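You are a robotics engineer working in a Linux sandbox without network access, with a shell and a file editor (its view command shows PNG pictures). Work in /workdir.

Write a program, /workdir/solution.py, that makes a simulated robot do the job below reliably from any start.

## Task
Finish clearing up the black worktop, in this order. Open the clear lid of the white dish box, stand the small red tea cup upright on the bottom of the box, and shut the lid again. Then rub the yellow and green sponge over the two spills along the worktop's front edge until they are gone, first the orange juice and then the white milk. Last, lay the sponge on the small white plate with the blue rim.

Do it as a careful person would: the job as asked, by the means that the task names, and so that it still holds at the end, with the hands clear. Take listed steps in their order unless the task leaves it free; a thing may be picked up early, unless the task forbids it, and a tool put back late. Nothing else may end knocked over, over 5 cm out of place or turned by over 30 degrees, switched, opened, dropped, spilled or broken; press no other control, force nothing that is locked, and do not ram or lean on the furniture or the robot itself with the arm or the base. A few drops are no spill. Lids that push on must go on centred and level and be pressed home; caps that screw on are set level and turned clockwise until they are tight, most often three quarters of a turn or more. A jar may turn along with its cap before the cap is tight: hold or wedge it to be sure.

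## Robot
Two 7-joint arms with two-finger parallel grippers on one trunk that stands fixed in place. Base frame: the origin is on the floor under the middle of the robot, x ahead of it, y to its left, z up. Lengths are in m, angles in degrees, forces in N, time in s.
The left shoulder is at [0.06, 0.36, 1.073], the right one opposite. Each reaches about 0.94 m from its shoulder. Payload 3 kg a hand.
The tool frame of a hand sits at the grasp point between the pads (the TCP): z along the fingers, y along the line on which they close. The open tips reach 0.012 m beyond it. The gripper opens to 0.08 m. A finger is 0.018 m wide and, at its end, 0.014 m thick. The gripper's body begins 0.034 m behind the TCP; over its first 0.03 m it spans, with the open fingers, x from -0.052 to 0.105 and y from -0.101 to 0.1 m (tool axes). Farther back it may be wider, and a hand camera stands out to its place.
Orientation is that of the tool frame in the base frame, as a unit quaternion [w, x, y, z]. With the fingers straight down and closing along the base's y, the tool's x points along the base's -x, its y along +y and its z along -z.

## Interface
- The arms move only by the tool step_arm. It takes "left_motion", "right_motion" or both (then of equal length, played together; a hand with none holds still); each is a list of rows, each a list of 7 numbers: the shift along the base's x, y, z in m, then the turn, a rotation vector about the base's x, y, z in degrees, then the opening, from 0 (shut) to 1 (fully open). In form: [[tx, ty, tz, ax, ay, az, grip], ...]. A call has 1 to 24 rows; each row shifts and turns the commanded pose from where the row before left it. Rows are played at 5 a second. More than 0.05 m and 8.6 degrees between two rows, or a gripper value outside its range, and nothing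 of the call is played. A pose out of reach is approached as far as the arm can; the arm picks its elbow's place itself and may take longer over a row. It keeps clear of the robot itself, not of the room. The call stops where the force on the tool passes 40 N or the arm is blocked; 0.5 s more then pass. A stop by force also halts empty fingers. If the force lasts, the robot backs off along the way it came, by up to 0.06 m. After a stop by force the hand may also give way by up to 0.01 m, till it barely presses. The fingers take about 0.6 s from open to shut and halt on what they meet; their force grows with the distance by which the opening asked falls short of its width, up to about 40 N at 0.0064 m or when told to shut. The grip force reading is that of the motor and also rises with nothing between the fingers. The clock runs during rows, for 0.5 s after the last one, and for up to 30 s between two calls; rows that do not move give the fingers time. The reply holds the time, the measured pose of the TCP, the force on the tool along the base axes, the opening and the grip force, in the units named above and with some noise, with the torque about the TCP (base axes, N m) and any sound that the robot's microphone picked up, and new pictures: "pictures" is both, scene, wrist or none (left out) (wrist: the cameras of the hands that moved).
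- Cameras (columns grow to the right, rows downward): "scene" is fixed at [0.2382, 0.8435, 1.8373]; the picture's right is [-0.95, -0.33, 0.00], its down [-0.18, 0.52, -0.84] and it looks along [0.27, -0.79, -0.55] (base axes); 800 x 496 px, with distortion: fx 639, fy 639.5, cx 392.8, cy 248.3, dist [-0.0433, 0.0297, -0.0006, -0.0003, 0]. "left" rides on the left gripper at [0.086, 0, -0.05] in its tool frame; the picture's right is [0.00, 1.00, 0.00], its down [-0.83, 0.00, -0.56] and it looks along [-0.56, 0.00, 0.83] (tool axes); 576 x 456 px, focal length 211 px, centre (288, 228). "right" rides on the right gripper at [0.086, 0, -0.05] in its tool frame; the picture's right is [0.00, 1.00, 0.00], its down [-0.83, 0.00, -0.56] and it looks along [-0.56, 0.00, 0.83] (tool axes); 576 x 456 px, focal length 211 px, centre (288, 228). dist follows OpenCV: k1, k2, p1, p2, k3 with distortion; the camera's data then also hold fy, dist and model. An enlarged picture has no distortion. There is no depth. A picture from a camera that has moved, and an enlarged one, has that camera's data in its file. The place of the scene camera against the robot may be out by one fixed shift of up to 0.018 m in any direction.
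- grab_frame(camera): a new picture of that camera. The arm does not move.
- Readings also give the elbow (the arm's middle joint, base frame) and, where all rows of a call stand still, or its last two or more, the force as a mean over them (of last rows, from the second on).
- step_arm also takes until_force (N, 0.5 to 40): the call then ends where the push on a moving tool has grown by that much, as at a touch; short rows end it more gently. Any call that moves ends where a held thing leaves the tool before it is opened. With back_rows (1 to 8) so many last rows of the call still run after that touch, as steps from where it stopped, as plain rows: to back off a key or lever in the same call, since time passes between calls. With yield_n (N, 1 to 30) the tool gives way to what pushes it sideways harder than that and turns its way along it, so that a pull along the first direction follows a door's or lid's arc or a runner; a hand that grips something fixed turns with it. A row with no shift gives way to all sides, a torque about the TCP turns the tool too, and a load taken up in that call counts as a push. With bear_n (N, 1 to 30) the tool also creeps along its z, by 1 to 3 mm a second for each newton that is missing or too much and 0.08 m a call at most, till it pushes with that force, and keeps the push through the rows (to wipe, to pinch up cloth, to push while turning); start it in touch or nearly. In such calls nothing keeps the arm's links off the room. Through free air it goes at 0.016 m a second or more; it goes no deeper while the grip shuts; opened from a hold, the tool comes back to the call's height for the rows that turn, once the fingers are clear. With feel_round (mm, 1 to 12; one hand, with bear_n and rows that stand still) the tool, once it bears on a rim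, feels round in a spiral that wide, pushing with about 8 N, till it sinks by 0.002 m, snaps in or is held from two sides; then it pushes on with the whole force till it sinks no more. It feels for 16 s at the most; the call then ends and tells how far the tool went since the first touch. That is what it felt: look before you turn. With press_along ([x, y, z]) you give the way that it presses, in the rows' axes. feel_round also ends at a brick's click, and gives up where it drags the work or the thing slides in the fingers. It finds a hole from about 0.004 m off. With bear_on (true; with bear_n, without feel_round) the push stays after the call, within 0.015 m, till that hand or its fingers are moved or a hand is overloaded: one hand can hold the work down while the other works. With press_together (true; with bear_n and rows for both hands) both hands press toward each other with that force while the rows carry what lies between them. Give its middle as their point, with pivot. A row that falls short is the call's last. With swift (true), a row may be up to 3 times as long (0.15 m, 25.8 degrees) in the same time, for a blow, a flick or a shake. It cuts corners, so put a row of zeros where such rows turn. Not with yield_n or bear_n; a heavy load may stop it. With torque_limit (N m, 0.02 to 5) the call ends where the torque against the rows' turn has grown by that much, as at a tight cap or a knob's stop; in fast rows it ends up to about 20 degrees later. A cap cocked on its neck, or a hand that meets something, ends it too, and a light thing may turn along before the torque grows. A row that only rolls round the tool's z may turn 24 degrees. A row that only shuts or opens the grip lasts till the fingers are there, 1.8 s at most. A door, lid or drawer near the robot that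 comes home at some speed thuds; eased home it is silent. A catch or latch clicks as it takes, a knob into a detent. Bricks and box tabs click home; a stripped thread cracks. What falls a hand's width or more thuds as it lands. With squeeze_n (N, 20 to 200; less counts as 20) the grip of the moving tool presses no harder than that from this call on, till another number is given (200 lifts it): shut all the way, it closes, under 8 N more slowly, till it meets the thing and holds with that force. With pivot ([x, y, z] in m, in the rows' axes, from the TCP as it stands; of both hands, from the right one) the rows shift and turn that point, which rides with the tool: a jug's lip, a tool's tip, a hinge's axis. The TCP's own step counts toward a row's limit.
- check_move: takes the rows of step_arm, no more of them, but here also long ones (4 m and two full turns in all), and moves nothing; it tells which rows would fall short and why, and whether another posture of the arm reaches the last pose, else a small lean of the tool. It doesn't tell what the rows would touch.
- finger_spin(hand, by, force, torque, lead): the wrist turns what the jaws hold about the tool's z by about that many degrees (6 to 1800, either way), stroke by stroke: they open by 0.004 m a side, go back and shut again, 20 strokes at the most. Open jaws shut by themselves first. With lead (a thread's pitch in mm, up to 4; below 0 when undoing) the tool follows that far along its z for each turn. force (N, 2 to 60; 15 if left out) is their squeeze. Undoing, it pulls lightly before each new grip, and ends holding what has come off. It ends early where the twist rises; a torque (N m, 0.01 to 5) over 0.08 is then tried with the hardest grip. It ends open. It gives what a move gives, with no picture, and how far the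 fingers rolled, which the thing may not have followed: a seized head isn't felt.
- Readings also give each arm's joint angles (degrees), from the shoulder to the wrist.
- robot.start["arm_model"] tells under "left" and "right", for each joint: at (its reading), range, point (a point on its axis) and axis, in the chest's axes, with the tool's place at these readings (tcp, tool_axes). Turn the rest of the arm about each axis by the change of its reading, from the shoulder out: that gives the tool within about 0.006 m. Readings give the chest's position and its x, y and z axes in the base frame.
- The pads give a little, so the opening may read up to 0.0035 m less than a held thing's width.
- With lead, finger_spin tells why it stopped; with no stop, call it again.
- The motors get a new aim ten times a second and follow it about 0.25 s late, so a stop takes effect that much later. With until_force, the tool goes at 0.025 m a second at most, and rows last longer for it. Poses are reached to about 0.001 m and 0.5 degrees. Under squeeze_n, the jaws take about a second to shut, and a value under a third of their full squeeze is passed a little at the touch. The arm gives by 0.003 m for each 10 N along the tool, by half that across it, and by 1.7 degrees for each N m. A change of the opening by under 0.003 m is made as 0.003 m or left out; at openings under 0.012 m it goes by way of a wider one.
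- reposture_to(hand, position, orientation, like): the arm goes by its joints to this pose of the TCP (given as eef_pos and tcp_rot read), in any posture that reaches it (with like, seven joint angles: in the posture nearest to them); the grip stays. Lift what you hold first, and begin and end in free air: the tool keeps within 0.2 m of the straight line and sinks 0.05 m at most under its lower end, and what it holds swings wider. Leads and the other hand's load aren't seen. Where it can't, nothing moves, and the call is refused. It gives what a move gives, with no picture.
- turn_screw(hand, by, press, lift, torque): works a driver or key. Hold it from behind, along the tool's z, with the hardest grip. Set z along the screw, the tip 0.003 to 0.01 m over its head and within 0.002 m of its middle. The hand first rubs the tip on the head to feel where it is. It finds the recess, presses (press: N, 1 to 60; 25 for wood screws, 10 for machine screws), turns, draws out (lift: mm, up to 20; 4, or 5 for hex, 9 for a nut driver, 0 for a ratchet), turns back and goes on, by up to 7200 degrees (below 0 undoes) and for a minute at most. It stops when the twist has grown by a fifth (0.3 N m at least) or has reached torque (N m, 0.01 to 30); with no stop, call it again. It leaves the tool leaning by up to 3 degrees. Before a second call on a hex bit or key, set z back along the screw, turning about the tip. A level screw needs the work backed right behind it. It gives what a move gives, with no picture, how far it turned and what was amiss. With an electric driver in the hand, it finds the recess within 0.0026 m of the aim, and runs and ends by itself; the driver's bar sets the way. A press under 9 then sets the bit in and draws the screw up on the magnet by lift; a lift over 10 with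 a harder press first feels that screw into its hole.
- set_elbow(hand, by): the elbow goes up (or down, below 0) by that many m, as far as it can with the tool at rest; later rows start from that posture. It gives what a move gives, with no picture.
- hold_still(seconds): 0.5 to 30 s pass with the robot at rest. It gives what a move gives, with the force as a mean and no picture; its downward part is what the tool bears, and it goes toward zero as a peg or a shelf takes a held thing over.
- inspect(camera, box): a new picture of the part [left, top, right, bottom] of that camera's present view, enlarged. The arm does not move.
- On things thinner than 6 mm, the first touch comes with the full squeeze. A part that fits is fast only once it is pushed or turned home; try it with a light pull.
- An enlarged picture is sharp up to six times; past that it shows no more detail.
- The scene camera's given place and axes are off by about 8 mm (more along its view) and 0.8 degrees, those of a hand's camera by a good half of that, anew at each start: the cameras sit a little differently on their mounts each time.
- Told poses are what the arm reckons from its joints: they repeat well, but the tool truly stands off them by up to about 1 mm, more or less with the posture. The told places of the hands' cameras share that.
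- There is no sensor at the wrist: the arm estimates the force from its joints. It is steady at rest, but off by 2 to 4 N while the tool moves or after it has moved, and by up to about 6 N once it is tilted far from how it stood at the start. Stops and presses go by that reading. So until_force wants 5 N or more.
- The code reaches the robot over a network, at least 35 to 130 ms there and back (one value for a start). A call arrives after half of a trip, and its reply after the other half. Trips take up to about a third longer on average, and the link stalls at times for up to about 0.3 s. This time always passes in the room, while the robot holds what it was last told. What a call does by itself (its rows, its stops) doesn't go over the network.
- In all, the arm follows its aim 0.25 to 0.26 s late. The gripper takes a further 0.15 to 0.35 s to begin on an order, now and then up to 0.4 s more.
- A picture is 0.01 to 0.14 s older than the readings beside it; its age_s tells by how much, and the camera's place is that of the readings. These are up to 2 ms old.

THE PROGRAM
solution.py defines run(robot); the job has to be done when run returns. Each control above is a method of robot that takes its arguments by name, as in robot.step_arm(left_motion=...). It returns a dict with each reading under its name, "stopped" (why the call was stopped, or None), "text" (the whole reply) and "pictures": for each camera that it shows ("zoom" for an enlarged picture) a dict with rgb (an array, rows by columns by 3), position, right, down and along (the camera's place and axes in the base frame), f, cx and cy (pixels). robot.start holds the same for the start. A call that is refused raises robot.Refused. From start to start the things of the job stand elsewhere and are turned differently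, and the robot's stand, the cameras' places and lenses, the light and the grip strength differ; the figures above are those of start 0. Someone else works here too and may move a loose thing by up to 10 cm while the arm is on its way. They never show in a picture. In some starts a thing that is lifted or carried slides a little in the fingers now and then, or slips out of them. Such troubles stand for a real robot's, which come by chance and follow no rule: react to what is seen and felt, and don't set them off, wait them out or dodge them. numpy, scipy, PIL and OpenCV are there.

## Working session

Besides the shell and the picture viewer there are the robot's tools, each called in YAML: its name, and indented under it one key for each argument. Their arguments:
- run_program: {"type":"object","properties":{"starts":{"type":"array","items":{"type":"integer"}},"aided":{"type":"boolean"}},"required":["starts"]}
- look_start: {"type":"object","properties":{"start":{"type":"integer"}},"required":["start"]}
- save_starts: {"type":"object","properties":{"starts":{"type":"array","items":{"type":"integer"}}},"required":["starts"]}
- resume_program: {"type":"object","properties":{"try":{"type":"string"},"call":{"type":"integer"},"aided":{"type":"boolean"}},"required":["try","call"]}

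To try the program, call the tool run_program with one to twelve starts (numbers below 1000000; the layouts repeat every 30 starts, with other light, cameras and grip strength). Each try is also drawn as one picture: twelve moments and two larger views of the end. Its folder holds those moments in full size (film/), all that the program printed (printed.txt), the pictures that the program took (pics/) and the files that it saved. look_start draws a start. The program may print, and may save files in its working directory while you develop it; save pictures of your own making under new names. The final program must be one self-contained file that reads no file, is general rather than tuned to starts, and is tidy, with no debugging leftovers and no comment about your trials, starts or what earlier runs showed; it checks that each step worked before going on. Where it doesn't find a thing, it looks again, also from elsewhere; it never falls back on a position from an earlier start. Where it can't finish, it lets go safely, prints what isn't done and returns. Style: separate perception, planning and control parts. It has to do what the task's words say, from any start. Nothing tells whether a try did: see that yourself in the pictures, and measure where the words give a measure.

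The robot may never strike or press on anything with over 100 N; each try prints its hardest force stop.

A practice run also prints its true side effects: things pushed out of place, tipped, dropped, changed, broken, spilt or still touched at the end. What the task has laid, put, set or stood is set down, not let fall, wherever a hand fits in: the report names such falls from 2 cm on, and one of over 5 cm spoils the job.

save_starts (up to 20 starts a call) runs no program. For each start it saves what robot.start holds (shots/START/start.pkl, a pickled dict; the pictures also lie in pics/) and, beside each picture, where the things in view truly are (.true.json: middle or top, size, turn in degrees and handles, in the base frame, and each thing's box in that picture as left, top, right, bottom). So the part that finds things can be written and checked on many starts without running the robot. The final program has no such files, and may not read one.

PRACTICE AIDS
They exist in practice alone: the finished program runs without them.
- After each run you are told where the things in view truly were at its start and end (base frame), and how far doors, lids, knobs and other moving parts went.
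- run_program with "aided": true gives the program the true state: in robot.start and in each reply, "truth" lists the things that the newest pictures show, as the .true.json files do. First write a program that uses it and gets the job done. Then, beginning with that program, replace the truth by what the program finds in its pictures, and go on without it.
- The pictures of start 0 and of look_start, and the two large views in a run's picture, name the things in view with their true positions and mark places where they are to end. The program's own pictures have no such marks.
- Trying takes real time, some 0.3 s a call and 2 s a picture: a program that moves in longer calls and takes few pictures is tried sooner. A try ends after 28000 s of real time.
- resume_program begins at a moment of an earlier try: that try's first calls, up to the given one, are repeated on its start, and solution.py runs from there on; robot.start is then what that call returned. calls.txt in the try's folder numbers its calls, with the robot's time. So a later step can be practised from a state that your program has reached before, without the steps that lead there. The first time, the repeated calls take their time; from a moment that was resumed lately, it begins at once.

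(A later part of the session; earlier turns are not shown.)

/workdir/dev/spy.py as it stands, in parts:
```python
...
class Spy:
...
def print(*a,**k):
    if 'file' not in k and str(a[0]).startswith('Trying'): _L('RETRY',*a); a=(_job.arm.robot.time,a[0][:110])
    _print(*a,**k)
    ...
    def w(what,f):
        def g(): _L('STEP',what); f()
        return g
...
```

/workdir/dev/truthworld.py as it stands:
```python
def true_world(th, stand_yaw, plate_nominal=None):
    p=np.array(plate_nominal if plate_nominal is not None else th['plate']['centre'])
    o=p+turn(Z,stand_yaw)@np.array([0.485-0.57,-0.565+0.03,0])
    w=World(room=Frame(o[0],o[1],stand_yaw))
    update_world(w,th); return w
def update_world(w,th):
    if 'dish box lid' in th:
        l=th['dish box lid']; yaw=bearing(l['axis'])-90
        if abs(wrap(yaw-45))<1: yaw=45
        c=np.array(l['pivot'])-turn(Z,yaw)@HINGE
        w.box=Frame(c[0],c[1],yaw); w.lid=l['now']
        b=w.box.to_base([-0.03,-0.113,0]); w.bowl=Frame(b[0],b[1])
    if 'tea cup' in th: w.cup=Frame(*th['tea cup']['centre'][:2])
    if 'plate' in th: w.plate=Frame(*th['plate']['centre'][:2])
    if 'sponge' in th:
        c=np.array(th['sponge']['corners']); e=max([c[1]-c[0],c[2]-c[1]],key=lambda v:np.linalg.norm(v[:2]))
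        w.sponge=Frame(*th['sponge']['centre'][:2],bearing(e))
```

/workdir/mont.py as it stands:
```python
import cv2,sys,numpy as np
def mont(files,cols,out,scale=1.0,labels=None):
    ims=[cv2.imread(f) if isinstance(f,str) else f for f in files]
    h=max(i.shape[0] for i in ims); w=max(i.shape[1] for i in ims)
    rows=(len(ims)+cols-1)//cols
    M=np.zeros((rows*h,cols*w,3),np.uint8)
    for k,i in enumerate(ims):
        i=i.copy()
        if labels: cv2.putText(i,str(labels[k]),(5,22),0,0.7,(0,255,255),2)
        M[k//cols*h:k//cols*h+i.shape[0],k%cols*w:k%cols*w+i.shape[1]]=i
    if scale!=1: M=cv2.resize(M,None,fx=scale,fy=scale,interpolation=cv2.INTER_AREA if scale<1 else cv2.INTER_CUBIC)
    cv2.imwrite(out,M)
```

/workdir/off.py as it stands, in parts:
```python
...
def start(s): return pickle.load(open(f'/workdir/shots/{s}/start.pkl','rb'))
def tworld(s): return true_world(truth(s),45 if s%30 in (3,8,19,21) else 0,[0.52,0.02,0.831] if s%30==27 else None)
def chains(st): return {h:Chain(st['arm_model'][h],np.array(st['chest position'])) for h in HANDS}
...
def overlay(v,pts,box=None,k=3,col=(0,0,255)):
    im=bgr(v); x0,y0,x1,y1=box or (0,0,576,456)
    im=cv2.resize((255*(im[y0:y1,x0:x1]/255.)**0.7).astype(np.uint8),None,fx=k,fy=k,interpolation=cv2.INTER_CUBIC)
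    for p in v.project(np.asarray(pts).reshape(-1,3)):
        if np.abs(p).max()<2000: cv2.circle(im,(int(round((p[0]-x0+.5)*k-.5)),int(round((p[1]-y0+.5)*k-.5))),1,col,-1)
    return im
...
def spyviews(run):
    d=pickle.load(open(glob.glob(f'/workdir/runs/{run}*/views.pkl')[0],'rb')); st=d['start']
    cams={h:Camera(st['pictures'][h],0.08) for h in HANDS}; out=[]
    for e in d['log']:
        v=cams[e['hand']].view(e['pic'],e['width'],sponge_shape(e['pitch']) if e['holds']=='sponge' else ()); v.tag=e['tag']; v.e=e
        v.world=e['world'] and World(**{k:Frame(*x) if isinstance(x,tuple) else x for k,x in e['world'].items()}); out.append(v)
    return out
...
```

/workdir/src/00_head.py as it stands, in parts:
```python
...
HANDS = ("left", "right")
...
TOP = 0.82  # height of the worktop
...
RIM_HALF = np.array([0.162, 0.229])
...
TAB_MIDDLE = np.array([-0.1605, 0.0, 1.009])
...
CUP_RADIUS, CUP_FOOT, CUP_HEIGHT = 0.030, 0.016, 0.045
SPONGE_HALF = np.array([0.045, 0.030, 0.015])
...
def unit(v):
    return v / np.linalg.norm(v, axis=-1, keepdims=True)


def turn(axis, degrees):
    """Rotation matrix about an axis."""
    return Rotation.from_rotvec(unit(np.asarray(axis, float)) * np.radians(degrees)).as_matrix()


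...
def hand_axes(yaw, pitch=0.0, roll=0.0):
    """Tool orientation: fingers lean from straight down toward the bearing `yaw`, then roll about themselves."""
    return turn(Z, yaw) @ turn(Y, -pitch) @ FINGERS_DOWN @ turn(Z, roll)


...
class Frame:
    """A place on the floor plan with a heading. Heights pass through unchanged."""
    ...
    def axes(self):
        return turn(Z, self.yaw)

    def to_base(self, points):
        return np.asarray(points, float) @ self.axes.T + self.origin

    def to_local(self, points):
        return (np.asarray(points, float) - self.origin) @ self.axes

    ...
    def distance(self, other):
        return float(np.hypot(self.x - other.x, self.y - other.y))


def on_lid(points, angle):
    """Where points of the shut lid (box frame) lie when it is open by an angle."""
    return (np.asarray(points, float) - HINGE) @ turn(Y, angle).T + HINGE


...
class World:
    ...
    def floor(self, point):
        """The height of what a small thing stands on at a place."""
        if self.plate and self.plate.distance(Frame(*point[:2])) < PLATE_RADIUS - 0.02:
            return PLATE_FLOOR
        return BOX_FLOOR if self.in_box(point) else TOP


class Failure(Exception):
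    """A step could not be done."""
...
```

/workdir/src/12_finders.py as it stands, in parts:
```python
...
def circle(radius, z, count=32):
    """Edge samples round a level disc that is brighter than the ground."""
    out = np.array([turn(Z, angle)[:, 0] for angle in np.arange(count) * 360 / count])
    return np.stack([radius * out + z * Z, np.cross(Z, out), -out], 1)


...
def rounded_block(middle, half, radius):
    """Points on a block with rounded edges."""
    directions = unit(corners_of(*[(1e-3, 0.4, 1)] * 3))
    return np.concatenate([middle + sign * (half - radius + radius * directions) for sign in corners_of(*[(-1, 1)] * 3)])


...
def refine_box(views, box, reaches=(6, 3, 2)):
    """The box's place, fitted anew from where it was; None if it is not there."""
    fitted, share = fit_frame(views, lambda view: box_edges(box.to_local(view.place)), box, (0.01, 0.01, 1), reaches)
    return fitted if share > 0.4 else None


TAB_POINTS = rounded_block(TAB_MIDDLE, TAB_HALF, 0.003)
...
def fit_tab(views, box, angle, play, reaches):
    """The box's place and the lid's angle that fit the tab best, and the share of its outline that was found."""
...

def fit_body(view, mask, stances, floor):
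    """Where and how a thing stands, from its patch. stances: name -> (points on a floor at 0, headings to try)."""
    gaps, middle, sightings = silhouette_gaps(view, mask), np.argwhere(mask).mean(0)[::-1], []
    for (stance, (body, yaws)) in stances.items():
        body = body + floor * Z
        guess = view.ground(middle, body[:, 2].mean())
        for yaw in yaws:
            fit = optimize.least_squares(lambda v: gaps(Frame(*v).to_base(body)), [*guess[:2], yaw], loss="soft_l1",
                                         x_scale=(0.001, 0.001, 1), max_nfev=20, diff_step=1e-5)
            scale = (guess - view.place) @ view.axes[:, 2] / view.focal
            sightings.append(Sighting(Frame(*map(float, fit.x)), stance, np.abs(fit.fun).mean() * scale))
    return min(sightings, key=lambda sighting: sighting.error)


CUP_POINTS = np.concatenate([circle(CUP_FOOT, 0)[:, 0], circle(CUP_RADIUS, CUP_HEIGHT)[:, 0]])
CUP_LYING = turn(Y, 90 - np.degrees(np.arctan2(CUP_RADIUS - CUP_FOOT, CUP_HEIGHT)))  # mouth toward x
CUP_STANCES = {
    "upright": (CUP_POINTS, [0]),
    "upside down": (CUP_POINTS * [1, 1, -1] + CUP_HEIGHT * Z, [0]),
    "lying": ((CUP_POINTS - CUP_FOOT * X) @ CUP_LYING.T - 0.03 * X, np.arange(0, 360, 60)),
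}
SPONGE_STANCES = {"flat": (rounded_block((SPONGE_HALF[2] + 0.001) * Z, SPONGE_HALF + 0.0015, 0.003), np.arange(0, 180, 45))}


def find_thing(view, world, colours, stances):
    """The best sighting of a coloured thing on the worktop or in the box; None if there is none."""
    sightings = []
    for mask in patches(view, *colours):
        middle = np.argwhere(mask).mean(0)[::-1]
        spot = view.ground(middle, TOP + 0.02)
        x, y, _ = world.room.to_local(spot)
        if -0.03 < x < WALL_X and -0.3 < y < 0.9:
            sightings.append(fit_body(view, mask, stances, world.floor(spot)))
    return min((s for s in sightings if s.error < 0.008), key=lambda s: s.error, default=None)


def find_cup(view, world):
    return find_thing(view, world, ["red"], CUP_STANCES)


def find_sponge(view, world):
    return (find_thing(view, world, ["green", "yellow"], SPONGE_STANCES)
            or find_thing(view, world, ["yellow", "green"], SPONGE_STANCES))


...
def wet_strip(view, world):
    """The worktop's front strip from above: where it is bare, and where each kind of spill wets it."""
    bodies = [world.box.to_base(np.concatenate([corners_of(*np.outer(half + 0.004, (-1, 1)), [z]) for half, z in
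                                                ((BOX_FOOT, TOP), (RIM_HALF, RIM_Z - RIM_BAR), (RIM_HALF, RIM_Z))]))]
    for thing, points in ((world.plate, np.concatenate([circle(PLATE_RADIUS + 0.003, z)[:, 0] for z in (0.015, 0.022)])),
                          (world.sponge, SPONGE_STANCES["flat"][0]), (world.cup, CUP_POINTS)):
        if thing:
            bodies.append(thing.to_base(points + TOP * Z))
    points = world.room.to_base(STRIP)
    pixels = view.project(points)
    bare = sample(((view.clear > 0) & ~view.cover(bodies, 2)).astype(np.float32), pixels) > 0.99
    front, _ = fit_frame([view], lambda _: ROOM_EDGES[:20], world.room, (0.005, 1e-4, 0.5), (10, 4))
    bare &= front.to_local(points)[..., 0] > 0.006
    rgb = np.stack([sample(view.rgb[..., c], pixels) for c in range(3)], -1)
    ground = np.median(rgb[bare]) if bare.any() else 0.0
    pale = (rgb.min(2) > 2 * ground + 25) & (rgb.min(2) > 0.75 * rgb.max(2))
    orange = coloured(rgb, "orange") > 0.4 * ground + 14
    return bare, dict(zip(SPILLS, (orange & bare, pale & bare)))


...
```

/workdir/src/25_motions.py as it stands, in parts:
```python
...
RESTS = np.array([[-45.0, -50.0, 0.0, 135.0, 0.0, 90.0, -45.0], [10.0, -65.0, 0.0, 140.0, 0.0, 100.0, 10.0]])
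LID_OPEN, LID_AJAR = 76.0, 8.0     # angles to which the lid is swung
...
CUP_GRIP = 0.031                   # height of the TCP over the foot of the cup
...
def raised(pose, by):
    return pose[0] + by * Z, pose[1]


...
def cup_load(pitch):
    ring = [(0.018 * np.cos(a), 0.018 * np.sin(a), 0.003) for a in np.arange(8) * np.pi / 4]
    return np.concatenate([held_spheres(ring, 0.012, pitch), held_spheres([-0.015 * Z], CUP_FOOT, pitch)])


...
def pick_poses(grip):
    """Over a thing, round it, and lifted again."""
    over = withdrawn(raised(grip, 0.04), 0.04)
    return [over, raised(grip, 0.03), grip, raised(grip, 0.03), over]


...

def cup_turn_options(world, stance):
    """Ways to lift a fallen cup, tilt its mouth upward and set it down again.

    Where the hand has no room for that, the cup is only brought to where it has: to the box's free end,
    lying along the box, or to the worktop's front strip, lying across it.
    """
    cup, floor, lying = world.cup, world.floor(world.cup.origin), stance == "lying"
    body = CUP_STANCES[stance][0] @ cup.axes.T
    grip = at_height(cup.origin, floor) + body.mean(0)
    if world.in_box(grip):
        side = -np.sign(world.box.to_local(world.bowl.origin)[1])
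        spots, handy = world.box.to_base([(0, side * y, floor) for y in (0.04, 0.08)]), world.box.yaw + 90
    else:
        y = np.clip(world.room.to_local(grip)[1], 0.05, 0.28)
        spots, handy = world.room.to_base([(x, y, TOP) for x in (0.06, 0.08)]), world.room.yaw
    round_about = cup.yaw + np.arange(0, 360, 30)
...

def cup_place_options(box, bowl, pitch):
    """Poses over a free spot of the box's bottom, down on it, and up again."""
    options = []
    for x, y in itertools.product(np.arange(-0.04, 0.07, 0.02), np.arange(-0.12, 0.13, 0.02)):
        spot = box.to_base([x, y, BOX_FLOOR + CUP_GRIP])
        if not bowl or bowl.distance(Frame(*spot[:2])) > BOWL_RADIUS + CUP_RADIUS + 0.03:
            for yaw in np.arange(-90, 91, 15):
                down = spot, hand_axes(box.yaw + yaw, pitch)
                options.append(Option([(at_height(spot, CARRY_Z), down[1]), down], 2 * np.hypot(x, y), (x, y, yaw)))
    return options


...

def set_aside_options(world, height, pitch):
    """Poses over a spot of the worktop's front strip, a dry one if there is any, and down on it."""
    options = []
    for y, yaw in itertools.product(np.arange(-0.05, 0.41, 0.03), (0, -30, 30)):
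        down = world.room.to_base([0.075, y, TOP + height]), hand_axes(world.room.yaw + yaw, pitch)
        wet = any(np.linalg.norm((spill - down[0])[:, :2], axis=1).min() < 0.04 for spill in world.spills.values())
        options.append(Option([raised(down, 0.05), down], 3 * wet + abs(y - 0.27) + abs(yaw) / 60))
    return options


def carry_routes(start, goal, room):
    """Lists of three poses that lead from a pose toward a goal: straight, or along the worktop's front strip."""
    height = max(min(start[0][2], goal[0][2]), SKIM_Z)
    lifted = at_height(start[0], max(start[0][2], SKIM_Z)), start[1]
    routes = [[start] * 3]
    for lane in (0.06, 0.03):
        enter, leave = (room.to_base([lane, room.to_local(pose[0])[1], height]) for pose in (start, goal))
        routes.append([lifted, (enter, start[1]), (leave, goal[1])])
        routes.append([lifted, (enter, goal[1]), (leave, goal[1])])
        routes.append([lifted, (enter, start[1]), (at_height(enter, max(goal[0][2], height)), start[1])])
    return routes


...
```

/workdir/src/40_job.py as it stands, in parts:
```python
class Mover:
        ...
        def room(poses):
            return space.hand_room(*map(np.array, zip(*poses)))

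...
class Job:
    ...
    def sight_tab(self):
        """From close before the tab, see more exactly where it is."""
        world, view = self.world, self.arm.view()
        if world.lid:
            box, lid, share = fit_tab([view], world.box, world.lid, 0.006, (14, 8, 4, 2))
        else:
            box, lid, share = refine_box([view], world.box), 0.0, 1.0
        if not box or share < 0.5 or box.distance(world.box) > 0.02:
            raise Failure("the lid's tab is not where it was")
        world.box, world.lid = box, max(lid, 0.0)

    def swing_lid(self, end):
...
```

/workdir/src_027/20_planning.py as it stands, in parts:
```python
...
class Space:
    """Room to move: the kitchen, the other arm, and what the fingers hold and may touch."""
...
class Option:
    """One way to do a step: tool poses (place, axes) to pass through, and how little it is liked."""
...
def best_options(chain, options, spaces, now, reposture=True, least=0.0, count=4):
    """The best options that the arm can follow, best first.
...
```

```bash
cd /workdir; grep -n "view\|fit_tab\|refine_box\|find_lid\|RETRY\|STEP" runs/028_start145/log.txt | sed -n 1,90p | cut -c1-190
cat > t21.py <<'EOF'
from off import *
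V=spyviews('028_start145'); ims=[]
for i in (14,16,18,20):
    v=V[i]; w=v.world; print(i,v.tag,w.box,w.lid)
    if not v.tag.startswith('sight'): continue
    im=overlay(v,w.box.to_base(on_lid(TAB_POINTS,w.lid)),None,1)
    ims.append(im)
cv2.imwrite('v/a.png',np.concatenate(ims,1))
EOF
python3 t21.py
```

```text
2:       refine_box Frame(x=0.8663152320579479, y=-0.2596624129898567, yaw=-0.7422763926504456)
3:       fit_tab (Frame(x=0.8663152723740999, y=-0.2596622861698305, yaw=-0.7422763926504456), 1.1695109741104683, 0.8166666666666667)
4:       find_lid 1.1695109741104683
10:STEP open the lid
16:   view 0 survey<open_lid
17:       refine_box Frame(x=0.865302805119972, y=-0.2552705759770336, yaw=-0.8177471982900781)
18:       fit_tab (Frame(x=0.8653028357987317, y=-0.25527065856007447, yaw=-0.8177471982900781), 1.0841576544526752, 0.9166666666666666)
19:       find_lid 1.0841576544526752
25:   view 1 sight_tab<shift_box
26:       refine_box Frame(x=0.8659244995903445, y=-0.25528043416230844, yaw=-0.8877114246529905)
37:   view 2 survey<shift_box
38:       refine_box Frame(x=0.7434102437273183, y=-0.25304683827246904, yaw=-0.5216466178030922)
39:       fit_tab (Frame(x=0.7434102351000709, y=-0.25304698268724046, yaw=-0.5216466178030922), 3.1261872308475067, 0.85)
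40:       find_lid 3.1261872308475067
45:   view 3 sight_tab<swing_lid
46:       fit_tab (Frame(x=0.7497505240085235, y=-0.25658275469278036, yaw=-0.5216466178030922), 2.619108407199641, 0.7209302325581395)
57:   view 4 survey<open_lid
58:       refine_box Frame(x=0.7440554882881583, y=-0.2548250879162619, yaw=-0.32347832900575696)
59:       fit_tab (Frame(x=0.7440554909871625, y=-0.25482520386038887, yaw=-0.32347832900575696), 76.89493788732788, 1.0)
60:       find_lid 76.89493788732788
61:STEP stand the cup in the box
66:   view 5 look<stow_cup
71:   view 6 look<seek
75:   view 7 confirm<close_on
79:   view 8 confirm<close_on
93:   view 9 look<seek
95:RETRY Trying again, as the right arm has no way to turn the cup upright.
96:STEP stand the cup in the box
100:   view 10 look<stow_cup
104:   view 11 look<seek
106:STEP shut the lid
111:   view 12 survey<shut_lid
112:       refine_box Frame(x=0.7439916692363234, y=-0.25481345167698943, yaw=-0.30343221634027046)
113:       fit_tab (Frame(x=0.7439916670861224, y=-0.25481353393192724, yaw=-0.30343221634027046), 76.82758249497887, 1.0)
114:       find_lid 76.82758249497887
119:   view 13 sight_tab<swing_lid
120:       fit_tab (Frame(x=0.7479953951092221, y=-0.2563713498630039, yaw=-0.30343221634027046), 76.4673634704174, 1.0)
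131:   view 14 sight_tab<shift_box
132:       fit_tab (Frame(x=0.7526583616492635, y=-0.254486532782255, yaw=-0.30343221634027046), 7.436635568495767, 0.9666666666666667)
143:   view 15 survey<shift_box
144:       refine_box Frame(x=0.8483145576705566, y=-0.2542519938693602, yaw=-0.6227082168108503)
145:       fit_tab (Frame(x=0.848314576265124, y=-0.2542520799423915, yaw=-0.6227082168108503), 3.266010690198257, 1.0)
146:       find_lid 3.266010690198257
151:   view 16 sight_tab<swing_lid
152:       fit_tab (Frame(x=0.8134781862636637, y=-0.24790034065436883, yaw=-0.6227082168108503), 4.953298571004462, 0.7666666666666667)
153:RETRY Trying again, as the lid's tab is not where it was.
154:STEP shut the lid
159:   view 17 survey<shut_lid
160:       refine_box Frame(x=0.8482615183391146, y=-0.25285963111473597, yaw=-0.5984132676856101)
161:       fit_tab (Frame(x=0.8482615199457375, y=-0.25285979028639066, yaw=-0.5984132676856101), 3.1598004892937555, 0.9)
162:       find_lid 3.1598004892937555
167:   view 18 sight_tab<swing_lid
168:       fit_tab (Frame(x=0.8050619969044018, y=-0.2387399553621935, yaw=-0.5984132676856101), 4.949447382219126, 0.35)
169:RETRY Trying again, as the lid's tab is not where it was.
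170:STEP shut the lid
175:   view 19 survey<shut_lid
176:       refine_box Frame(x=0.848231793613289, y=-0.25392006300711084, yaw=-0.6927929151159152)
177:       fit_tab (Frame(x=0.8482318023195857, y=-0.25392019989464026, yaw=-0.6927929151159152), 3.23300258805004, 0.95)
178:       find_lid 3.23300258805004
183:   view 20 sight_tab<swing_lid
184:       fit_tab (Frame(x=0.859040027375984, y=-0.2569873686495996, yaw=-0.6927929151159152), 2.236629006923964, 0.8833333333333333)
195:   view 21 survey<shut_lid
196:       refine_box Frame(x=0.8481874165828263, y=-0.2541131394787485, yaw=-0.6640253634661153)
197:       fit_tab (Frame(x=0.8481874351187578, y=-0.254113275362311, yaw=-0.6640253634661153), 1.0632473314367235, 0.9833333333333333)
198:       find_lid 1.0632473314367235
199:STEP find the spills
203:   view 22 survey<see_spills
204:       refine_box Frame(x=0.8481829868783699, y=-0.25386778026320495, yaw=-0.6623313120751024)
205:       fit_tab (Frame(x=0.8481829989808661, y=-0.25386791282994037, yaw=-0.6623313120751024), 1.0624136086448441, 0.9333333333333333)
206:       find_lid 1.0624136086448441
210:STEP wipe up the orange juice
215:   view 23 look<seek
221:   view 24 confirm<slide_sponge
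227:   view 25 confirm<slide_sponge
233:   view 26 confirm<close_on
241:   view 27 look<spill_left
244:   view 28 look<spill_left
256:   view 29 look<spill_left
259:   view 30 look<spill_left
270:   view 31 look<spill_left
273:   view 32 look<spill_left
276:STEP wipe up the white milk
278:   view 33 look<spill_left
281:   view 34 look<spill_left
292:   view 35 look<spill_left
295:   view 36 look<spill_left
298:STEP lay the sponge on the plate
300:   view 37 look<seek
303:   view 38 lay_sponge<g
313:   view 39 look<seek
14 sight_tab<shift_box Frame(x=np.float64(0.7479953951092221), y=np.float64(-0.2563713498630039), yaw=-0.30343221634027046) 8.0
16 sight_tab<swing_lid Frame(x=0.8483145576705566, y=-0.2542519938693602, yaw=-0.6227082168108503) 3.266010690198257
18 sight_tab<swing_lid Frame(x=0.8482615183391146, y=-0.25285963111473597, yaw=-0.5984132676856101) 3.1598004892937555
20 sight_tab<swing_lid Frame(x=0.848231793613289, y=-0.25392006300711084, yaw=-0.6927929151159152) 3.23300258805004
```

View /workdir/v/a.png

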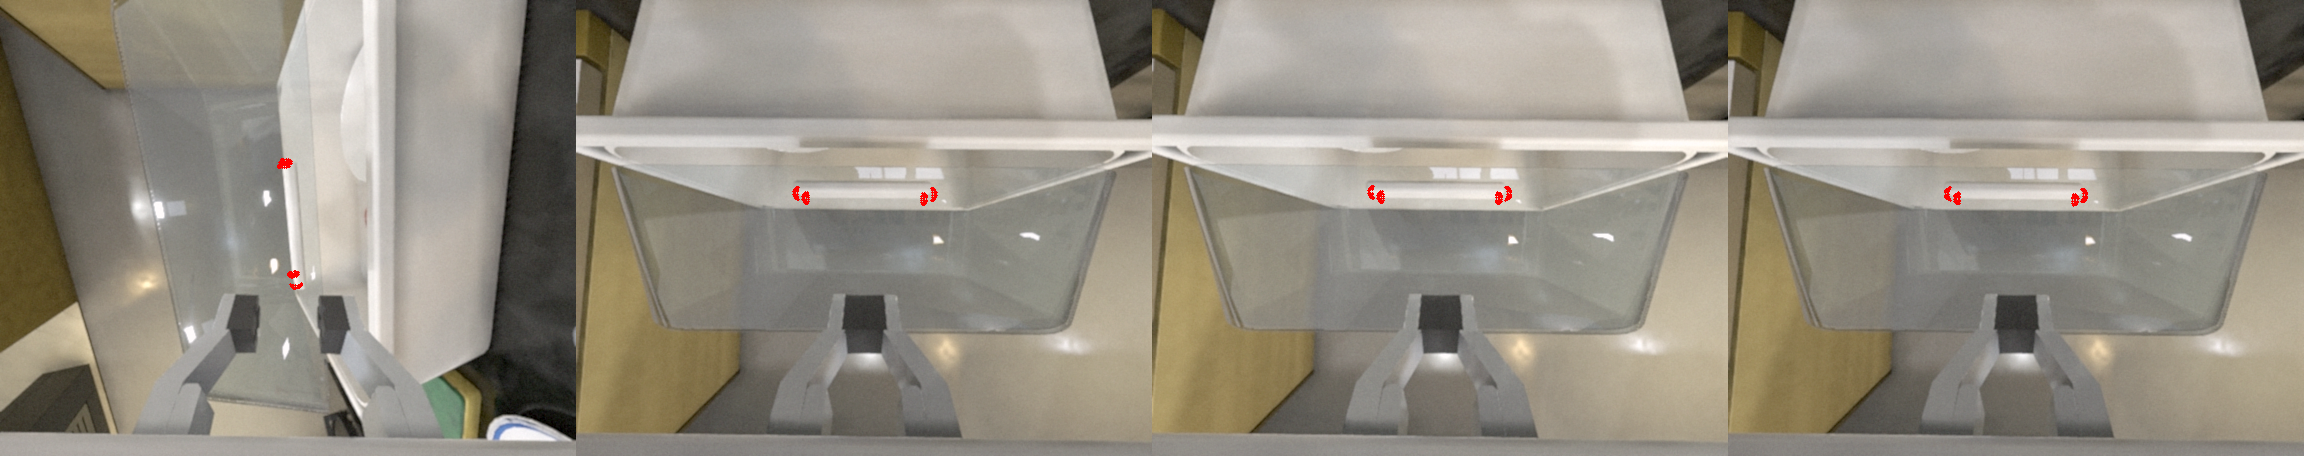

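```bash
cd /workdir; cat > t22.py <<'EOF'
from off import *
runs=sorted(glob.glob('runs/026_*')+glob.glob('runs/027_*')+glob.glob('runs/028_*'))
for run in runs:
    try: V=spyviews(run.split('/')[1])
    except Exception as e: print(run,e); continue
    for i,v in enumerate(V):
        w=v.world
        if not v.tag.startswith('sight_tab') or not w.lid: continue
        out=[]
        for reaches in ((14,8,4,2),(6,3,2)):
            b,l,s=fit_tab([v],w.box,w.lid,0.006,reaches); d=w.box.to_local(b.to_base(on_lid(TAB_MIDDLE,l)))-on_lid(TAB_MIDDLE,w.lid)
            out.append(f'{(d*1000).round(0)} {s:.2f}')
        b=refine_box([v],w.box)
        if b:
            b2,l,s=fit_tab([v],b,w.lid,0.002,(8,4,2)); d=w.box.to_local(b2.to_base(on_lid(TAB_MIDDLE,l)))-on_lid(TAB_MIDDLE,w.lid)
            out.append(f'box {(w.box.to_local(b.origin)[:2]*1000).round(0)} then {(d*1000).round(0)} {s:.2f}')
        print(run[-3:],i,round(w.lid),' | '.join(out))
EOF
python3 t22.py
```

```text
145 3 3 [ 6. -3. -3.] 0.72 | [13. -1. -3.] 0.72 | box [3. 0.] then [ 3. -3. -3.] 0.70
145 13 76 [ 7. -2.  0.] 1.00 | [ 6. -2.  0.] 1.00
145 14 8 [ 4.  2. -3.] 0.97 | [ 4.  2. -3.] 0.97 | box [-3.  2.] then [-1.  2. -2.] 0.97
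145 16 3 [-34.   6.   9.] 0.77 | [-26.   7.   7.] 0.82 | box [-7. -2.] then [-4.  1. -2.] 0.50
145 18 3 [-42.  14.  10.] 0.35 | [10. -4. -5.] 0.98 | box [-4. -3.] then [ 0. -1. -2.] 0.73
145 20 3 [10. -3. -5.] 0.88 | [-28.   1.   8.] 0.82 | box [-5. -2.] then [-2. -4. -2.] 0.73
158 11 76 [ 8.  2. -2.] 1.00 | [ 8.  2. -2.] 1.00
158 12 8 [-3. -2. -4.] 0.98 | [11. -0. -3.] 0.50 | box [-27.  -3.] then [-23.  -5.   2.] 0.50
```

```bash
cd /workdir; cat > t22.py <<'EOF'
from off import *
runs=sorted(glob.glob('runs/027_*')+glob.glob('runs/028_*'))
for run in runs:
    V=spyviews(run.split('/')[1])
    for i,v in enumerate(V):
        w=v.world
        if v.tag.split('<')[0] not in ('sight_tab','swing_lid','shift_box'): continue
        out=[]
        if w.lid>20: continue
        for play,reaches in ((0.0003,(8,4,2)),(0.001,(8,4,2)),(0.0015,(12,6,3,2))):
            b,l,s=fit_tab([v],w.box,w.lid,play,reaches); d=w.box.to_local(b.to_base(on_lid(TAB_MIDDLE,l)))-on_lid(TAB_MIDDLE,w.lid)
            out.append(f'{(d*1000).round(0)} {s:.2f}')
        b=refine_box([v],w.box)
        if b: out.append(f'box {(w.box.to_local(b.origin)[:2]*1000).round(0)}')
        print(run[-3:],i,v.tag,round(w.lid),' | '.join(out))
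EOF
python3 t22.py; ls runs/028_start145
```

```text
120 1 swing_lid<open_lid 1 [ 0. -0.  1.] 0.37 | [ 0. -0.  1.] 0.37 | [-1. -3. -5.] 0.79 | box [ 2. -0.]
121 1 swing_lid<open_lid 1 [-0. -0. -3.] 0.74 | [-0. -1. -3.] 0.79 | [-1. -1. -4.] 0.79 | box [ 1. -0.]
122 1 swing_lid<open_lid 2 [-0. -0. -1.] 0.58 | [-0. -0. -1.] 0.58 | [-1. -1. -6.] 0.67 | box [ 4. -0.]
123 1 swing_lid<open_lid 1 [-0. -0. -2.] 0.84 | [-1. -2. -2.] 1.00 | [-1. -2. -3.] 1.00 | box [ 0. -0.]
124 1 swing_lid<open_lid 1 [-0. -0. -5.] 0.91 | [-1. -1. -5.] 0.91 | [-1. -1. -5.] 0.94 | box [ 2. -0.]
125 1 swing_lid<open_lid 1 [-0. -0. -3.] 0.79 | [-0. -1. -3.] 0.96 | [-0. -1. -3.] 0.96 | box [ 2. -0.]
126 1 swing_lid<open_lid 1 [-0.  0. -5.] 0.87 | [-0.  1. -5.] 0.90 | [-0.  2. -5.] 0.93 | box [ 1. -0.]
127 1 swing_lid<open_lid 1 [-0. -0. -4.] 0.53 | [ 0. -1. -4.] 0.63 | [-0. -0.  0.] 0.63 | box [3. 0.]
128 1 swing_lid<open_lid 1 [-0. -0. -1.] 0.84 | [-1. -2. -1.] 0.98 | [-1. -2. -1.] 0.98 | box [ 2. -0.]
133 1 swing_lid<open_lid 1 [-0. -0. -2.] 0.41 | [-0. -0. -2.] 0.41 | [-0. -0. -2.] 0.44 | box [0. 0.]
134 1 swing_lid<open_lid 1 [-0.  0. -2.] 0.60 | [-0.  0. -2.] 0.60 | [-1.  1. -6.] 0.68 | box [3. 0.]
135 1 swing_lid<open_lid 0 [-0. -0. -0.] 0.70 | [ 0. -2. -1.] 0.81 | [-1. -3. -1.] 0.81 | box [-1.  0.]
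145 1 sight_tab<shift_box 0 [ 0. -0.  1.] 0.57 | [ 1. -1.  1.] 0.68 | [ 2. -1.  1.] 0.68 | box [ 1. -0.]
145 3 sight_tab<swing_lid 3 [-0. -0. -3.] 0.63 | [-0. -1. -3.] 0.66 | [ 1. -3. -3.] 0.70 | box [3. 0.]
145 14 sight_tab<shift_box 8 [-0.  0. -2.] 0.92 | [ 0.  1. -2.] 0.97 | [ 1.  1. -2.] 0.98 | box [-3.  2.]
145 16 sight_tab<swing_lid 3 [ 0. -0.  1.] 0.45 | [-0. -0.  1.] 0.45 | [-1.  0.  1.] 0.45 | box [-7. -2.]
145 18 sight_tab<swing_lid 3 [-0. -0. -2.] 0.63 | [ 0. -0. -2.] 0.72 | [ 3. -2. -3.] 0.80 | box [-4. -3.]
145 20 sight_tab<swing_lid 3 [-0.  0. -3.] 0.82 | [ 0. -0. -3.] 0.73 | [ 2. -0. -3.] 0.80 | box [-5. -2.]
158 1 sight_tab<swing_lid 0 [-0.  0. -2.] 0.88 | [ 0.  0. -2.] 0.86 | [ 1.  1. -2.] 0.93 | box [ 3. -0.]
158 12 sight_tab<swing_lid 8 [-1. -0. -4.] 0.93 | [-1.  0. -4.] 0.93 | [-1.  0. -4.] 0.93 | box [-27.  -3.]
calls.txt
film
film.png
log.txt
pics
printed.txt
solution.py
views.pkl
```

```bash
cd /workdir; cp -r src src_028; python3 - <<'EOF'
import re
def sub(f,a,b,n=1):
    s=open(f).read(); assert s.count(a)>=1,(f,a); open(f,'w').write(s.replace(a,b))
f='src/12_finders.py'
sub(f,'''def fit_body(view, mask, stances, floor):
    """Where and how a thing stands, from its patch. stances: name -> (points on a floor at 0, headings to try)."""''',
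'''def fit_body(view, mask, looks, floor):
    """Where and how a thing stands, from its patch. looks: (stance, points on a floor at 0, headings to try)."""''')
sub(f,"    for (stance, (body, yaws)) in stances.items():","    for stance, body, yaws in looks:")
sub(f,'''CUP_STANCES = {
    "upright": (CUP_POINTS, [0]),
    "upside down": (CUP_POINTS * [1, 1, -1] + CUP_HEIGHT * Z, [0]),
    "lying": ((CUP_POINTS - CUP_FOOT * X) @ CUP_LYING.T - 0.03 * X, np.arange(0, 360, 60)),
}
SPONGE_STANCES = {"flat": (rounded_block((SPONGE_HALF[2] + 0.001) * Z, SPONGE_HALF + 0.0015, 0.003), np.arange(0, 180, 45))}
''','''CUP_BODIES = {"upright": CUP_POINTS, "upside down": CUP_POINTS * [1, 1, -1] + CUP_HEIGHT * Z,
              "lying": (CUP_POINTS - CUP_FOOT * X) @ CUP_LYING.T - 0.03 * X}
CUP_MOUTH = circle(CUP_RADIUS - 0.001, CUP_HEIGHT)[:, 0]  # all that is red from above: the outside mirrors the ground
CUP_LOOKS = [("upright", CUP_MOUTH, [0])] + [(stance, body, np.arange(0, 360, 60) if stance == "lying" else [0])
                                             for stance, body in CUP_BODIES.items()]
SPONGE_POINTS = rounded_block((SPONGE_HALF[2] + 0.001) * Z, SPONGE_HALF + 0.0015, 0.003)
SPONGE_LOOKS = [("flat", SPONGE_POINTS, np.arange(0, 180, 45))]
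''')
sub(f,"def find_thing(view, world, colours, stances):","def find_thing(view, world, colours, looks):")
sub(f,"fit_body(view, mask, stances, world.floor(spot))","fit_body(view, mask, looks, world.floor(spot))")
sub(f,'["red"], CUP_STANCES)','["red"], CUP_LOOKS)')
sub(f,'], SPONGE_STANCES)','], SPONGE_LOOKS)')
sub(f,'SPONGE_STANCES["flat"][0]','SPONGE_POINTS')
sub('src/25_motions.py',"CUP_STANCES[stance][0]","CUP_BODIES[stance]")
f='src/40_job.py'
sub(f,'''        """From close before the tab, see more exactly where it is."""
        world, view = self.world, self.arm.view()
        if world.lid:
            box, lid, share = fit_tab([view], world.box, world.lid, 0.006, (14, 8, 4, 2))
        else:
            box, lid, share = refine_box([view], world.box), 0.0, 1.0
        if not box or share < 0.5 or box.distance(world.box) > 0.02:
            raise Failure("the lid's tab is not where it was")
        world.box, world.lid = box, max(lid, 0.0)
''','''        """From close before the tab, see more exactly where it is. Low down it is white before white, and less plain."""
        world, view = self.world, self.arm.view()
        if world.lid > 2 * LID_AJAR:
            box, lid, share = fit_tab([view], world.box, world.lid, 0.006, (14, 8, 4, 2))
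        elif world.lid:
            box, lid, share = fit_tab([view], world.box, world.lid, 0.001, (8, 4, 2))
        else:
            box, lid, share = refine_box([view], world.box), 0.0, 1.0
        if box and share > 0.4 and box.distance(world.box) < 0.02:
            world.box, world.lid = box, max(lid, 0.0)
        elif self.failures < 2:
            raise Failure("the lid's tab is not where it was")
''')
EOF
grep -n "STANCES" src/*.py; cat t17.py | head -50; cat dev/truthworld.py
```

```text
from off import *
st=start(25); ch=chains(st); T=tworld(25); c,r=ch['left'].body(RESTS[0]); other=(c[0],r)
print(lid_overhang(T),lid_overhang(tworld(0)))
for lid,box,shift in ((0,T.box,-0.13*X),(8,T.box.moved((-0.13,0)),0.118*X)):
    spaces=[Space(replace(T,lid=l,box=box.moved(by)),other,0.026,("lid","rim")) for l,by in ((lid,0*X),(lid,0*X),(2,0*X),(2,shift.clip(0)),(2,shift))]
    b=best_options(ch['right'],pinch_options(box,lid,shift),spaces,RESTS[0],count=100); print(len(b))
    for o in b[:3]: print(o.note,o.cost,o.clearance,o.posture.round(),o.final.round())
def true_world(th, stand_yaw, plate_nominal=None):
    p=np.array(plate_nominal if plate_nominal is not None else th['plate']['centre'])
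    o=p+turn(Z,stand_yaw)@np.array([0.485-0.57,-0.565+0.03,0])
    w=World(room=Frame(o[0],o[1],stand_yaw))
    update_world(w,th); return w
def update_world(w,th):
    if 'dish box lid' in th:
        l=th['dish box lid']; yaw=bearing(l['axis'])-90
        if abs(wrap(yaw-45))<1: yaw=45
        c=np.array(l['pivot'])-turn(Z,yaw)@HINGE
        w.box=Frame(c[0],c[1],yaw); w.lid=l['now']
        b=w.box.to_base([-0.03,-0.113,0]); w.bowl=Frame(b[0],b[1])
    if 'tea cup' in th: w.cup=Frame(*th['tea cup']['centre'][:2])
    if 'plate' in th: w.plate=Frame(*th['plate']['centre'][:2])
    if 'sponge' in th:
        c=np.array(th['sponge']['corners']); e=max([c[1]-c[0],c[2]-c[1]],key=lambda v:np.linalg.norm(v[:2]))
        w.sponge=Frame(*th['sponge']['centre'][:2],bearing(e))
```

```bash
cd /workdir; cat > t23.py <<'EOF'
from off import *
import sys
rng=np.random.default_rng(0)
for s in (0,5,13,3):
    st=start(s); ch=chains(st); T=tworld(s); T.lid=76
    front=T.box.origin-RIM_HALF[0]*T.room.axes[:,0]
    h=min(HANDS,key=lambda h:np.linalg.norm(ch[h].shoulder-front)); o=HANDS[h=='left']
    c,r=ch[o].body(RESTS[0] if s!=3 else RESTS[1]); other=(c[0],r)
    home=T.cup
    print('start',s,h,'cup room',T.room.to_local(home.origin)[:2])
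    for where,p in (('home',home.origin),('strip',T.room.to_base([0.08,0.27,0])),('box',T.box.to_base([0.0,0.05,0])),('boxcorner',T.box.to_base([-0.08,0.14,0]))):
        res=[]
        for stance,yaw in [('lying',y) for y in range(0,360,45)]+[('upside down',0)]:
            W=replace(T,cup=Frame(p[0],p[1],T.room.yaw+yaw))
            spaces=[Space(W,other,0.08,("cup","worktop"))]*4+[Space(replace(W,cup=None),other,0.08,("worktop",))]*4
            t=time.time(); b=best_options(ch[h],cup_turn_options(W,stance),spaces,RESTS[0],count=1)
            res.append(f'{b[0].cost:4.1f}' if b else '  - ')
        print('  ',where.ljust(10),' '.join(res),round(time.time()-t,1))
EOF
python3 t23.py
```

```text
start 0 right cup room [0.072 0.26 ]
   home        5.8 11.1   -  11.7   -  11.6   -  11.2 10.3 0.4
   strip       5.7 11.1   -    -    -    -    -  11.2 10.3 0.5
   box          -  12.2 11.7 13.3 11.3 11.4 10.4 13.1 11.1 0.5
   boxcorner    -    -    -    -    -    -    -    -    -  0.5
start 5 right cup room [0.091 0.269]
   home       10.5 11.6   -    -    -    -    -  11.8   -  0.5
   strip      10.5 11.1   -    -    -    -    -  11.2 10.4 0.5
   box          -  12.1 11.7 12.9 11.2 11.3 10.4 12.7 11.1 0.4
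   boxcorner    -    -    -    -    -    -    -    -    -  0.3
start 13 right cup room [0.079 0.264]
   home       10.9 11.5   -    -    -    -    -  11.7 10.5 0.6
   strip      10.8 11.5   -    -    -    -    -  11.6 10.5 0.4
   box          -  12.4 11.8 12.6 11.2 11.6 10.4 12.5 11.0 0.4
   boxcorner    -    -    -    -    -    -    -    -    -  0.4
start 3 left cup room [0.051 0.258]
   home        4.0  3.7 13.6 11.5 10.6 11.3   -   4.3  6.1 0.5
   strip       4.6 11.3   -    -    -    -    -  11.5 10.5 0.5
   box        12.0  5.4 10.5 10.3 11.4  9.9  9.8 10.9 10.8 0.5
   boxcorner    -    -    -    -    -    -    -    -    -  0.5
```

```bash
cd /workdir; cat > ed.py <<'EOF'
def sub(f,a,b):
    f='/workdir/src/'+f; s=open(f).read(); assert s.count(a)==1,(f,s.count(a),a); open(f,'w').write(s.replace(a,b))
def between(f,a,b,new):
    f='/workdir/src/'+f; s=open(f).read(); i=s.index(a); j=s.index(b,i+1) if b else len(s); open(f,'w').write(s[:i]+new+s[j:])
EOF
python3 - <<'EOF'
from ed import *
between('25_motions.py','def cup_turn_options','def cup_place_options','''def fallen_cup_options(world, stance):
    """Ways to take a fallen cup. The note is the pitch of the fingers at which it is to be put down again.

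    That stands a lying cup up, and lays one that is upside down on its side. Where the hand cannot turn it
    so far, it is put down as it lay, in a handier place.
    """
    cup, lying = world.cup, stance == "lying"
    foot, mouth = (ring.mean(0) for ring in np.split(cup.to_base(CUP_BODIES[stance]), 2))
    axis, options = unit(mouth - foot), []
    for yaw, pitch, bank in itertools.product(np.arange(0, 360, 180 if lying else 30), np.arange(-30, 31, 10),
                                              (0, -12, 12, -24, 24) if lying else [0]):
        axes = turn(axis, bank) @ hand_axes(cup.yaw + yaw, pitch)
        grip = foot + CUP_GRIP * axis + world.floor(cup.origin) * Z - 0.005 * axes[:, 2]
        for tilt in [0] + ([-CUP_TILT if yaw else CUP_TILT] if lying else [-90, 90]):
            options.append(Option(pick_poses((grip, axes)), abs(bank) / 24 + 10 * (not tilt), round(pitch + tilt)))
    return options


''')
between('25_motions.py','def set_aside_options','def carry_routes','''def set_aside_options(world, height, pitch):
    """Poses over a spot of the worktop's front strip, a dry one if there is any, and down on it.

    Fingers that ought to lean far may lean less: the thing rights itself.
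    """
    options = []
    for x, y, yaw, less in itertools.product((0.075, 0.045), np.arange(-0.05, 0.41, 0.05), np.arange(-180, 180, 30),
                                             (0, 10, 20) if abs(pitch) > 35 else [0]):
        axes = hand_axes(world.room.yaw + yaw, pitch - np.sign(pitch) * less)
        down = world.room.to_base([x, y, TOP + height]), axes
        wet = any(np.linalg.norm((spill - down[0])[:, :2], axis=1).min() < 0.04 for spill in world.spills.values())
        options.append(Option([raised(down, 0.05), down], 3 * wet + abs(y - 0.27) - 20 * (x - 0.075) + less / 10))
    return options


''')
sub('12_finders.py','''CUP_LYING = turn(Y, 90 - np.degrees(np.arctan2(CUP_RADIUS - CUP_FOOT, CUP_HEIGHT)))  # mouth toward x
''','''CUP_TILT = np.degrees(np.arctan2(CUP_HEIGHT, CUP_RADIUS - CUP_FOOT))  # of a lying cup; its mouth is toward x
''')
sub('12_finders.py','@ CUP_LYING.T - 0.03 * X','@ turn(Y, CUP_TILT).T - 0.03 * X')
EOF
cat > t23.py <<'EOF'
from off import *
import sys
rng=np.random.default_rng(0)
for s in (0,5,13,3):
    st=start(s); ch=chains(st); T=tworld(s); T.lid=76
    front=T.box.origin-RIM_HALF[0]*T.room.axes[:,0]
    h=min(HANDS,key=lambda h:np.linalg.norm(ch[h].shoulder-front)); o=HANDS[h=='left']
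    c,r=ch[o].body(RESTS[0] if s!=3 else RESTS[1]); other=(c[0],r)
    home=T.cup
    print('start',s,h,'cup room',T.room.to_local(home.origin)[:2])
    pc={}
    t=time.time()
    for g in sorted({o.note for st_ in ('lying','upside down') for o in fallen_cup_options(T,st_)}):
        b=best_options(ch[h],set_aside_options(T,CUP_GRIP,g),[Space(replace(T,cup=None),other,0.08,("worktop",),cup_load(g))]*2,RESTS[0],count=1)
        if b: pc[g]=b[0].cost
    print({k:round(v,1) for k,v in pc.items()},time.time()-t)
    for where,p in (('home',home.origin),('strip',T.room.to_base([0.08,0.27,0])),('nearbox',T.room.to_base([0.12,0.27,0])),('box',T.box.to_base([0.0,0.05,0])),('box2',T.box.to_base([0.05,0.1,0])),('boxcorner',T.box.to_base([-0.08,0.14,0]))):
        res=[]
        for stance,yaw in [('lying',y) for y in range(0,360,45)]+[('upside down',0)]:
            W=replace(T,cup=Frame(p[0],p[1],T.room.yaw+yaw))
            spaces=[Space(W,other,0.07,("cup","worktop"))]*5
            t=time.time(); b=best_options(ch[h],[replace(o,cost=o.cost+pc[o.note]) for o in fallen_cup_options(W,stance) if o.note in pc],spaces,RESTS[0],count=1)
            res.append(f'{b[0].cost:4.1f}/{b[0].note:4d}' if b else '    -    ')
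        print('  ',where.ljust(10),' '.join(res),round(time.time()-t,1))
EOF
python3 t23.py
```

```text
start 0 right cup room [0.072 0.26 ]
{-83: 4.8, -80: 4.2, -73: 3.2, -70: 3.0, -63: 2.2, -60: 2.0, -53: 1.2, -43: 0.9, -30: 1.0, -20: 1.0, -10: 0.8, 0: 0.7, 10: 0.6, 20: 0.6, 30: 0.8, 43: 1.9, 53: 2.0, 60: 2.1, 63: 2.2, 70: 2.8, 73: 3.2, 80: 3.8, 83: 4.2, 90: 4.8, 93: 5.3} 9.070745468139648
   home        4.3/  73  6.1/  63 10.4/  93  5.0/ -53  3.8/ -63  4.7/ -53 10.5/  93  6.1/  63  8.0/  90 0.1
   strip       4.5/  73  7.0/  73     -      6.5/  53  3.8/ -63  6.2/ -53     -      7.0/  73  8.0/  90 0.1
   nearbox     8.6/  93     -         -         -         -         -         -         -         -     0.0
   box         6.5/  63  3.3/  63  3.8/ -63  5.5/  63  6.7/ -73  5.8/ -83  4.1/  63  5.7/ -73  6.7/  80 0.1
   box2        5.3/  73  6.0/  73     -      5.9/  63  4.5/ -63  3.2/ -53     -      4.7/  63  7.1/ -80 0.1
   boxcorner      -         -         -         -         -         -         -         -         -     0.0
start 5 right cup room [0.091 0.269]
{-83: 4.8, -80: 4.2, -73: 3.1, -70: 3.0, -63: 2.1, -60: 2.0, -53: 1.1, -43: 0.9, -30: 1.0, -20: 0.9, -10: 0.8, 0: 0.7, 10: 0.6, 20: 0.7, 30: 1.0, 43: 1.9, 53: 2.2, 60: 2.3, 63: 2.3, 70: 2.9, 73: 3.3, 80: 3.9, 83: 4.3, 90: 4.9, 93: 5.4} 6.314098119735718
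   home        6.0/  83  8.1/  83     -         -      3.8/ -53     -         -      8.2/  83     -     0.0
   strip       4.6/  73  7.1/  73     -      7.3/  53  3.8/ -63  7.1/  53     -      7.2/  73  8.1/  90 0.1
   nearbox     8.8/  93     -         -         -         -         -         -         -         -     0.0
   box         5.8/  53  3.4/  63  3.8/ -63  5.4/ -63  6.7/ -73  5.8/ -83  4.2/  63  5.6/ -73  6.7/  80 0.1
   box2        4.7/  63  6.1/  83 16.2/ -30  5.9/ -63  4.5/ -63  3.1/ -53  5.6/ -53  4.8/  63  6.9/  80 0.1
   boxcorner      -         -         -         -         -         -         -         -         -     0.0
start 13 right cup room [0.079 0.264]
{-103: 7.6, -100: 7.3, -93: 6.2, -90: 5.7, -83: 4.8, -80: 4.1, -73: 3.1, -70: 3.0, -63: 2.1, -60: 2.0, -53: 1.1, -43: 0.8, -30: 0.9, -20: 0.9, -10: 0.8, 0: 0.7, 10: 0.8, 20: 0.9, 30: 1.0, 43: 1.6, 53: 2.6, 60: 3.2, 63: 3.6, 70: 4.2, 73: 5.2, 80: 4.9, 83: 5.4, 90: 5.9, 93: 6.4, 100: 6.9, 103: 7.4} 6.696558713912964
   home        6.6/  73  9.5/  73     -         -      4.4/ -63  8.0/ -53     -      9.9/  83  9.1/ -90 0.1
   strip       6.7/  73  9.5/  73     -         -      4.3/ -63  7.8/ -53     -     10.0/  83  9.1/ -90 0.1
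   nearbox    10.7/  93     -         -         -         -         -         -         -         -     0.0
   box         5.8/ -63  3.9/ -53  4.0/ -63  5.3/ -63  6.6/ -73  5.7/ -83  5.4/  63  5.4/ -73  7.4/ -80 0.1
   box2        5.8/  63  6.1/ -73 11.0/ -93  5.8/ -63  4.4/ -63  3.0/ -53  5.3/ -53  5.5/ -73  7.0/ -80 0.1
   boxcorner      -         -         -         -         -         -         -         -         -     0.0
start 3 left cup room [0.051 0.258]
{-103: 6.4, -100: 6.0, -93: 4.8, -90: 4.4, -83: 3.7, -80: 3.4, -73: 2.7, -70: 2.4, -63: 1.7, -60: 1.5, -53: 0.8, -43: 0.7, -30: 1.2, -20: 1.3, -10: 1.3, 0: 1.3, 10: 0.8, 20: 0.9, 30: 1.2, 43: 1.4, 53: 1.9, 60: 2.1, 63: 2.2, 70: 2.5, 73: 2.6, 80: 3.5, 83: 3.6, 90: 4.5, 93: 4.6, 100: 6.5} 6.93867564201355
   home        3.9/  73  5.0/ -73  5.4/ -63  3.4/ -63  3.5/ -63  3.7/  63  5.3/ -53  4.6/  73  7.7/ -90 0.1
   strip       4.1/  73  7.0/  73     -      5.4/ -53  3.5/ -63  6.1/ -53     -      6.4/  73  7.8/ -90 0.1
   nearbox     8.4/  93     -         -         -         -         -         -         -         -     0.0
   box         5.3/  53  2.5/ -53  2.4/ -53  4.6/ -63  6.2/  73  3.4/  73  3.4/  73  4.9/  73  6.2/ -80 0.2
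   box2        4.5/  63  5.4/ -83     -      5.1/ -63  4.0/ -63  4.0/  53     -      4.4/  73  6.3/  80 0.1
   boxcorner      -         -         -         -         -         -         -         -         -     0.0
```

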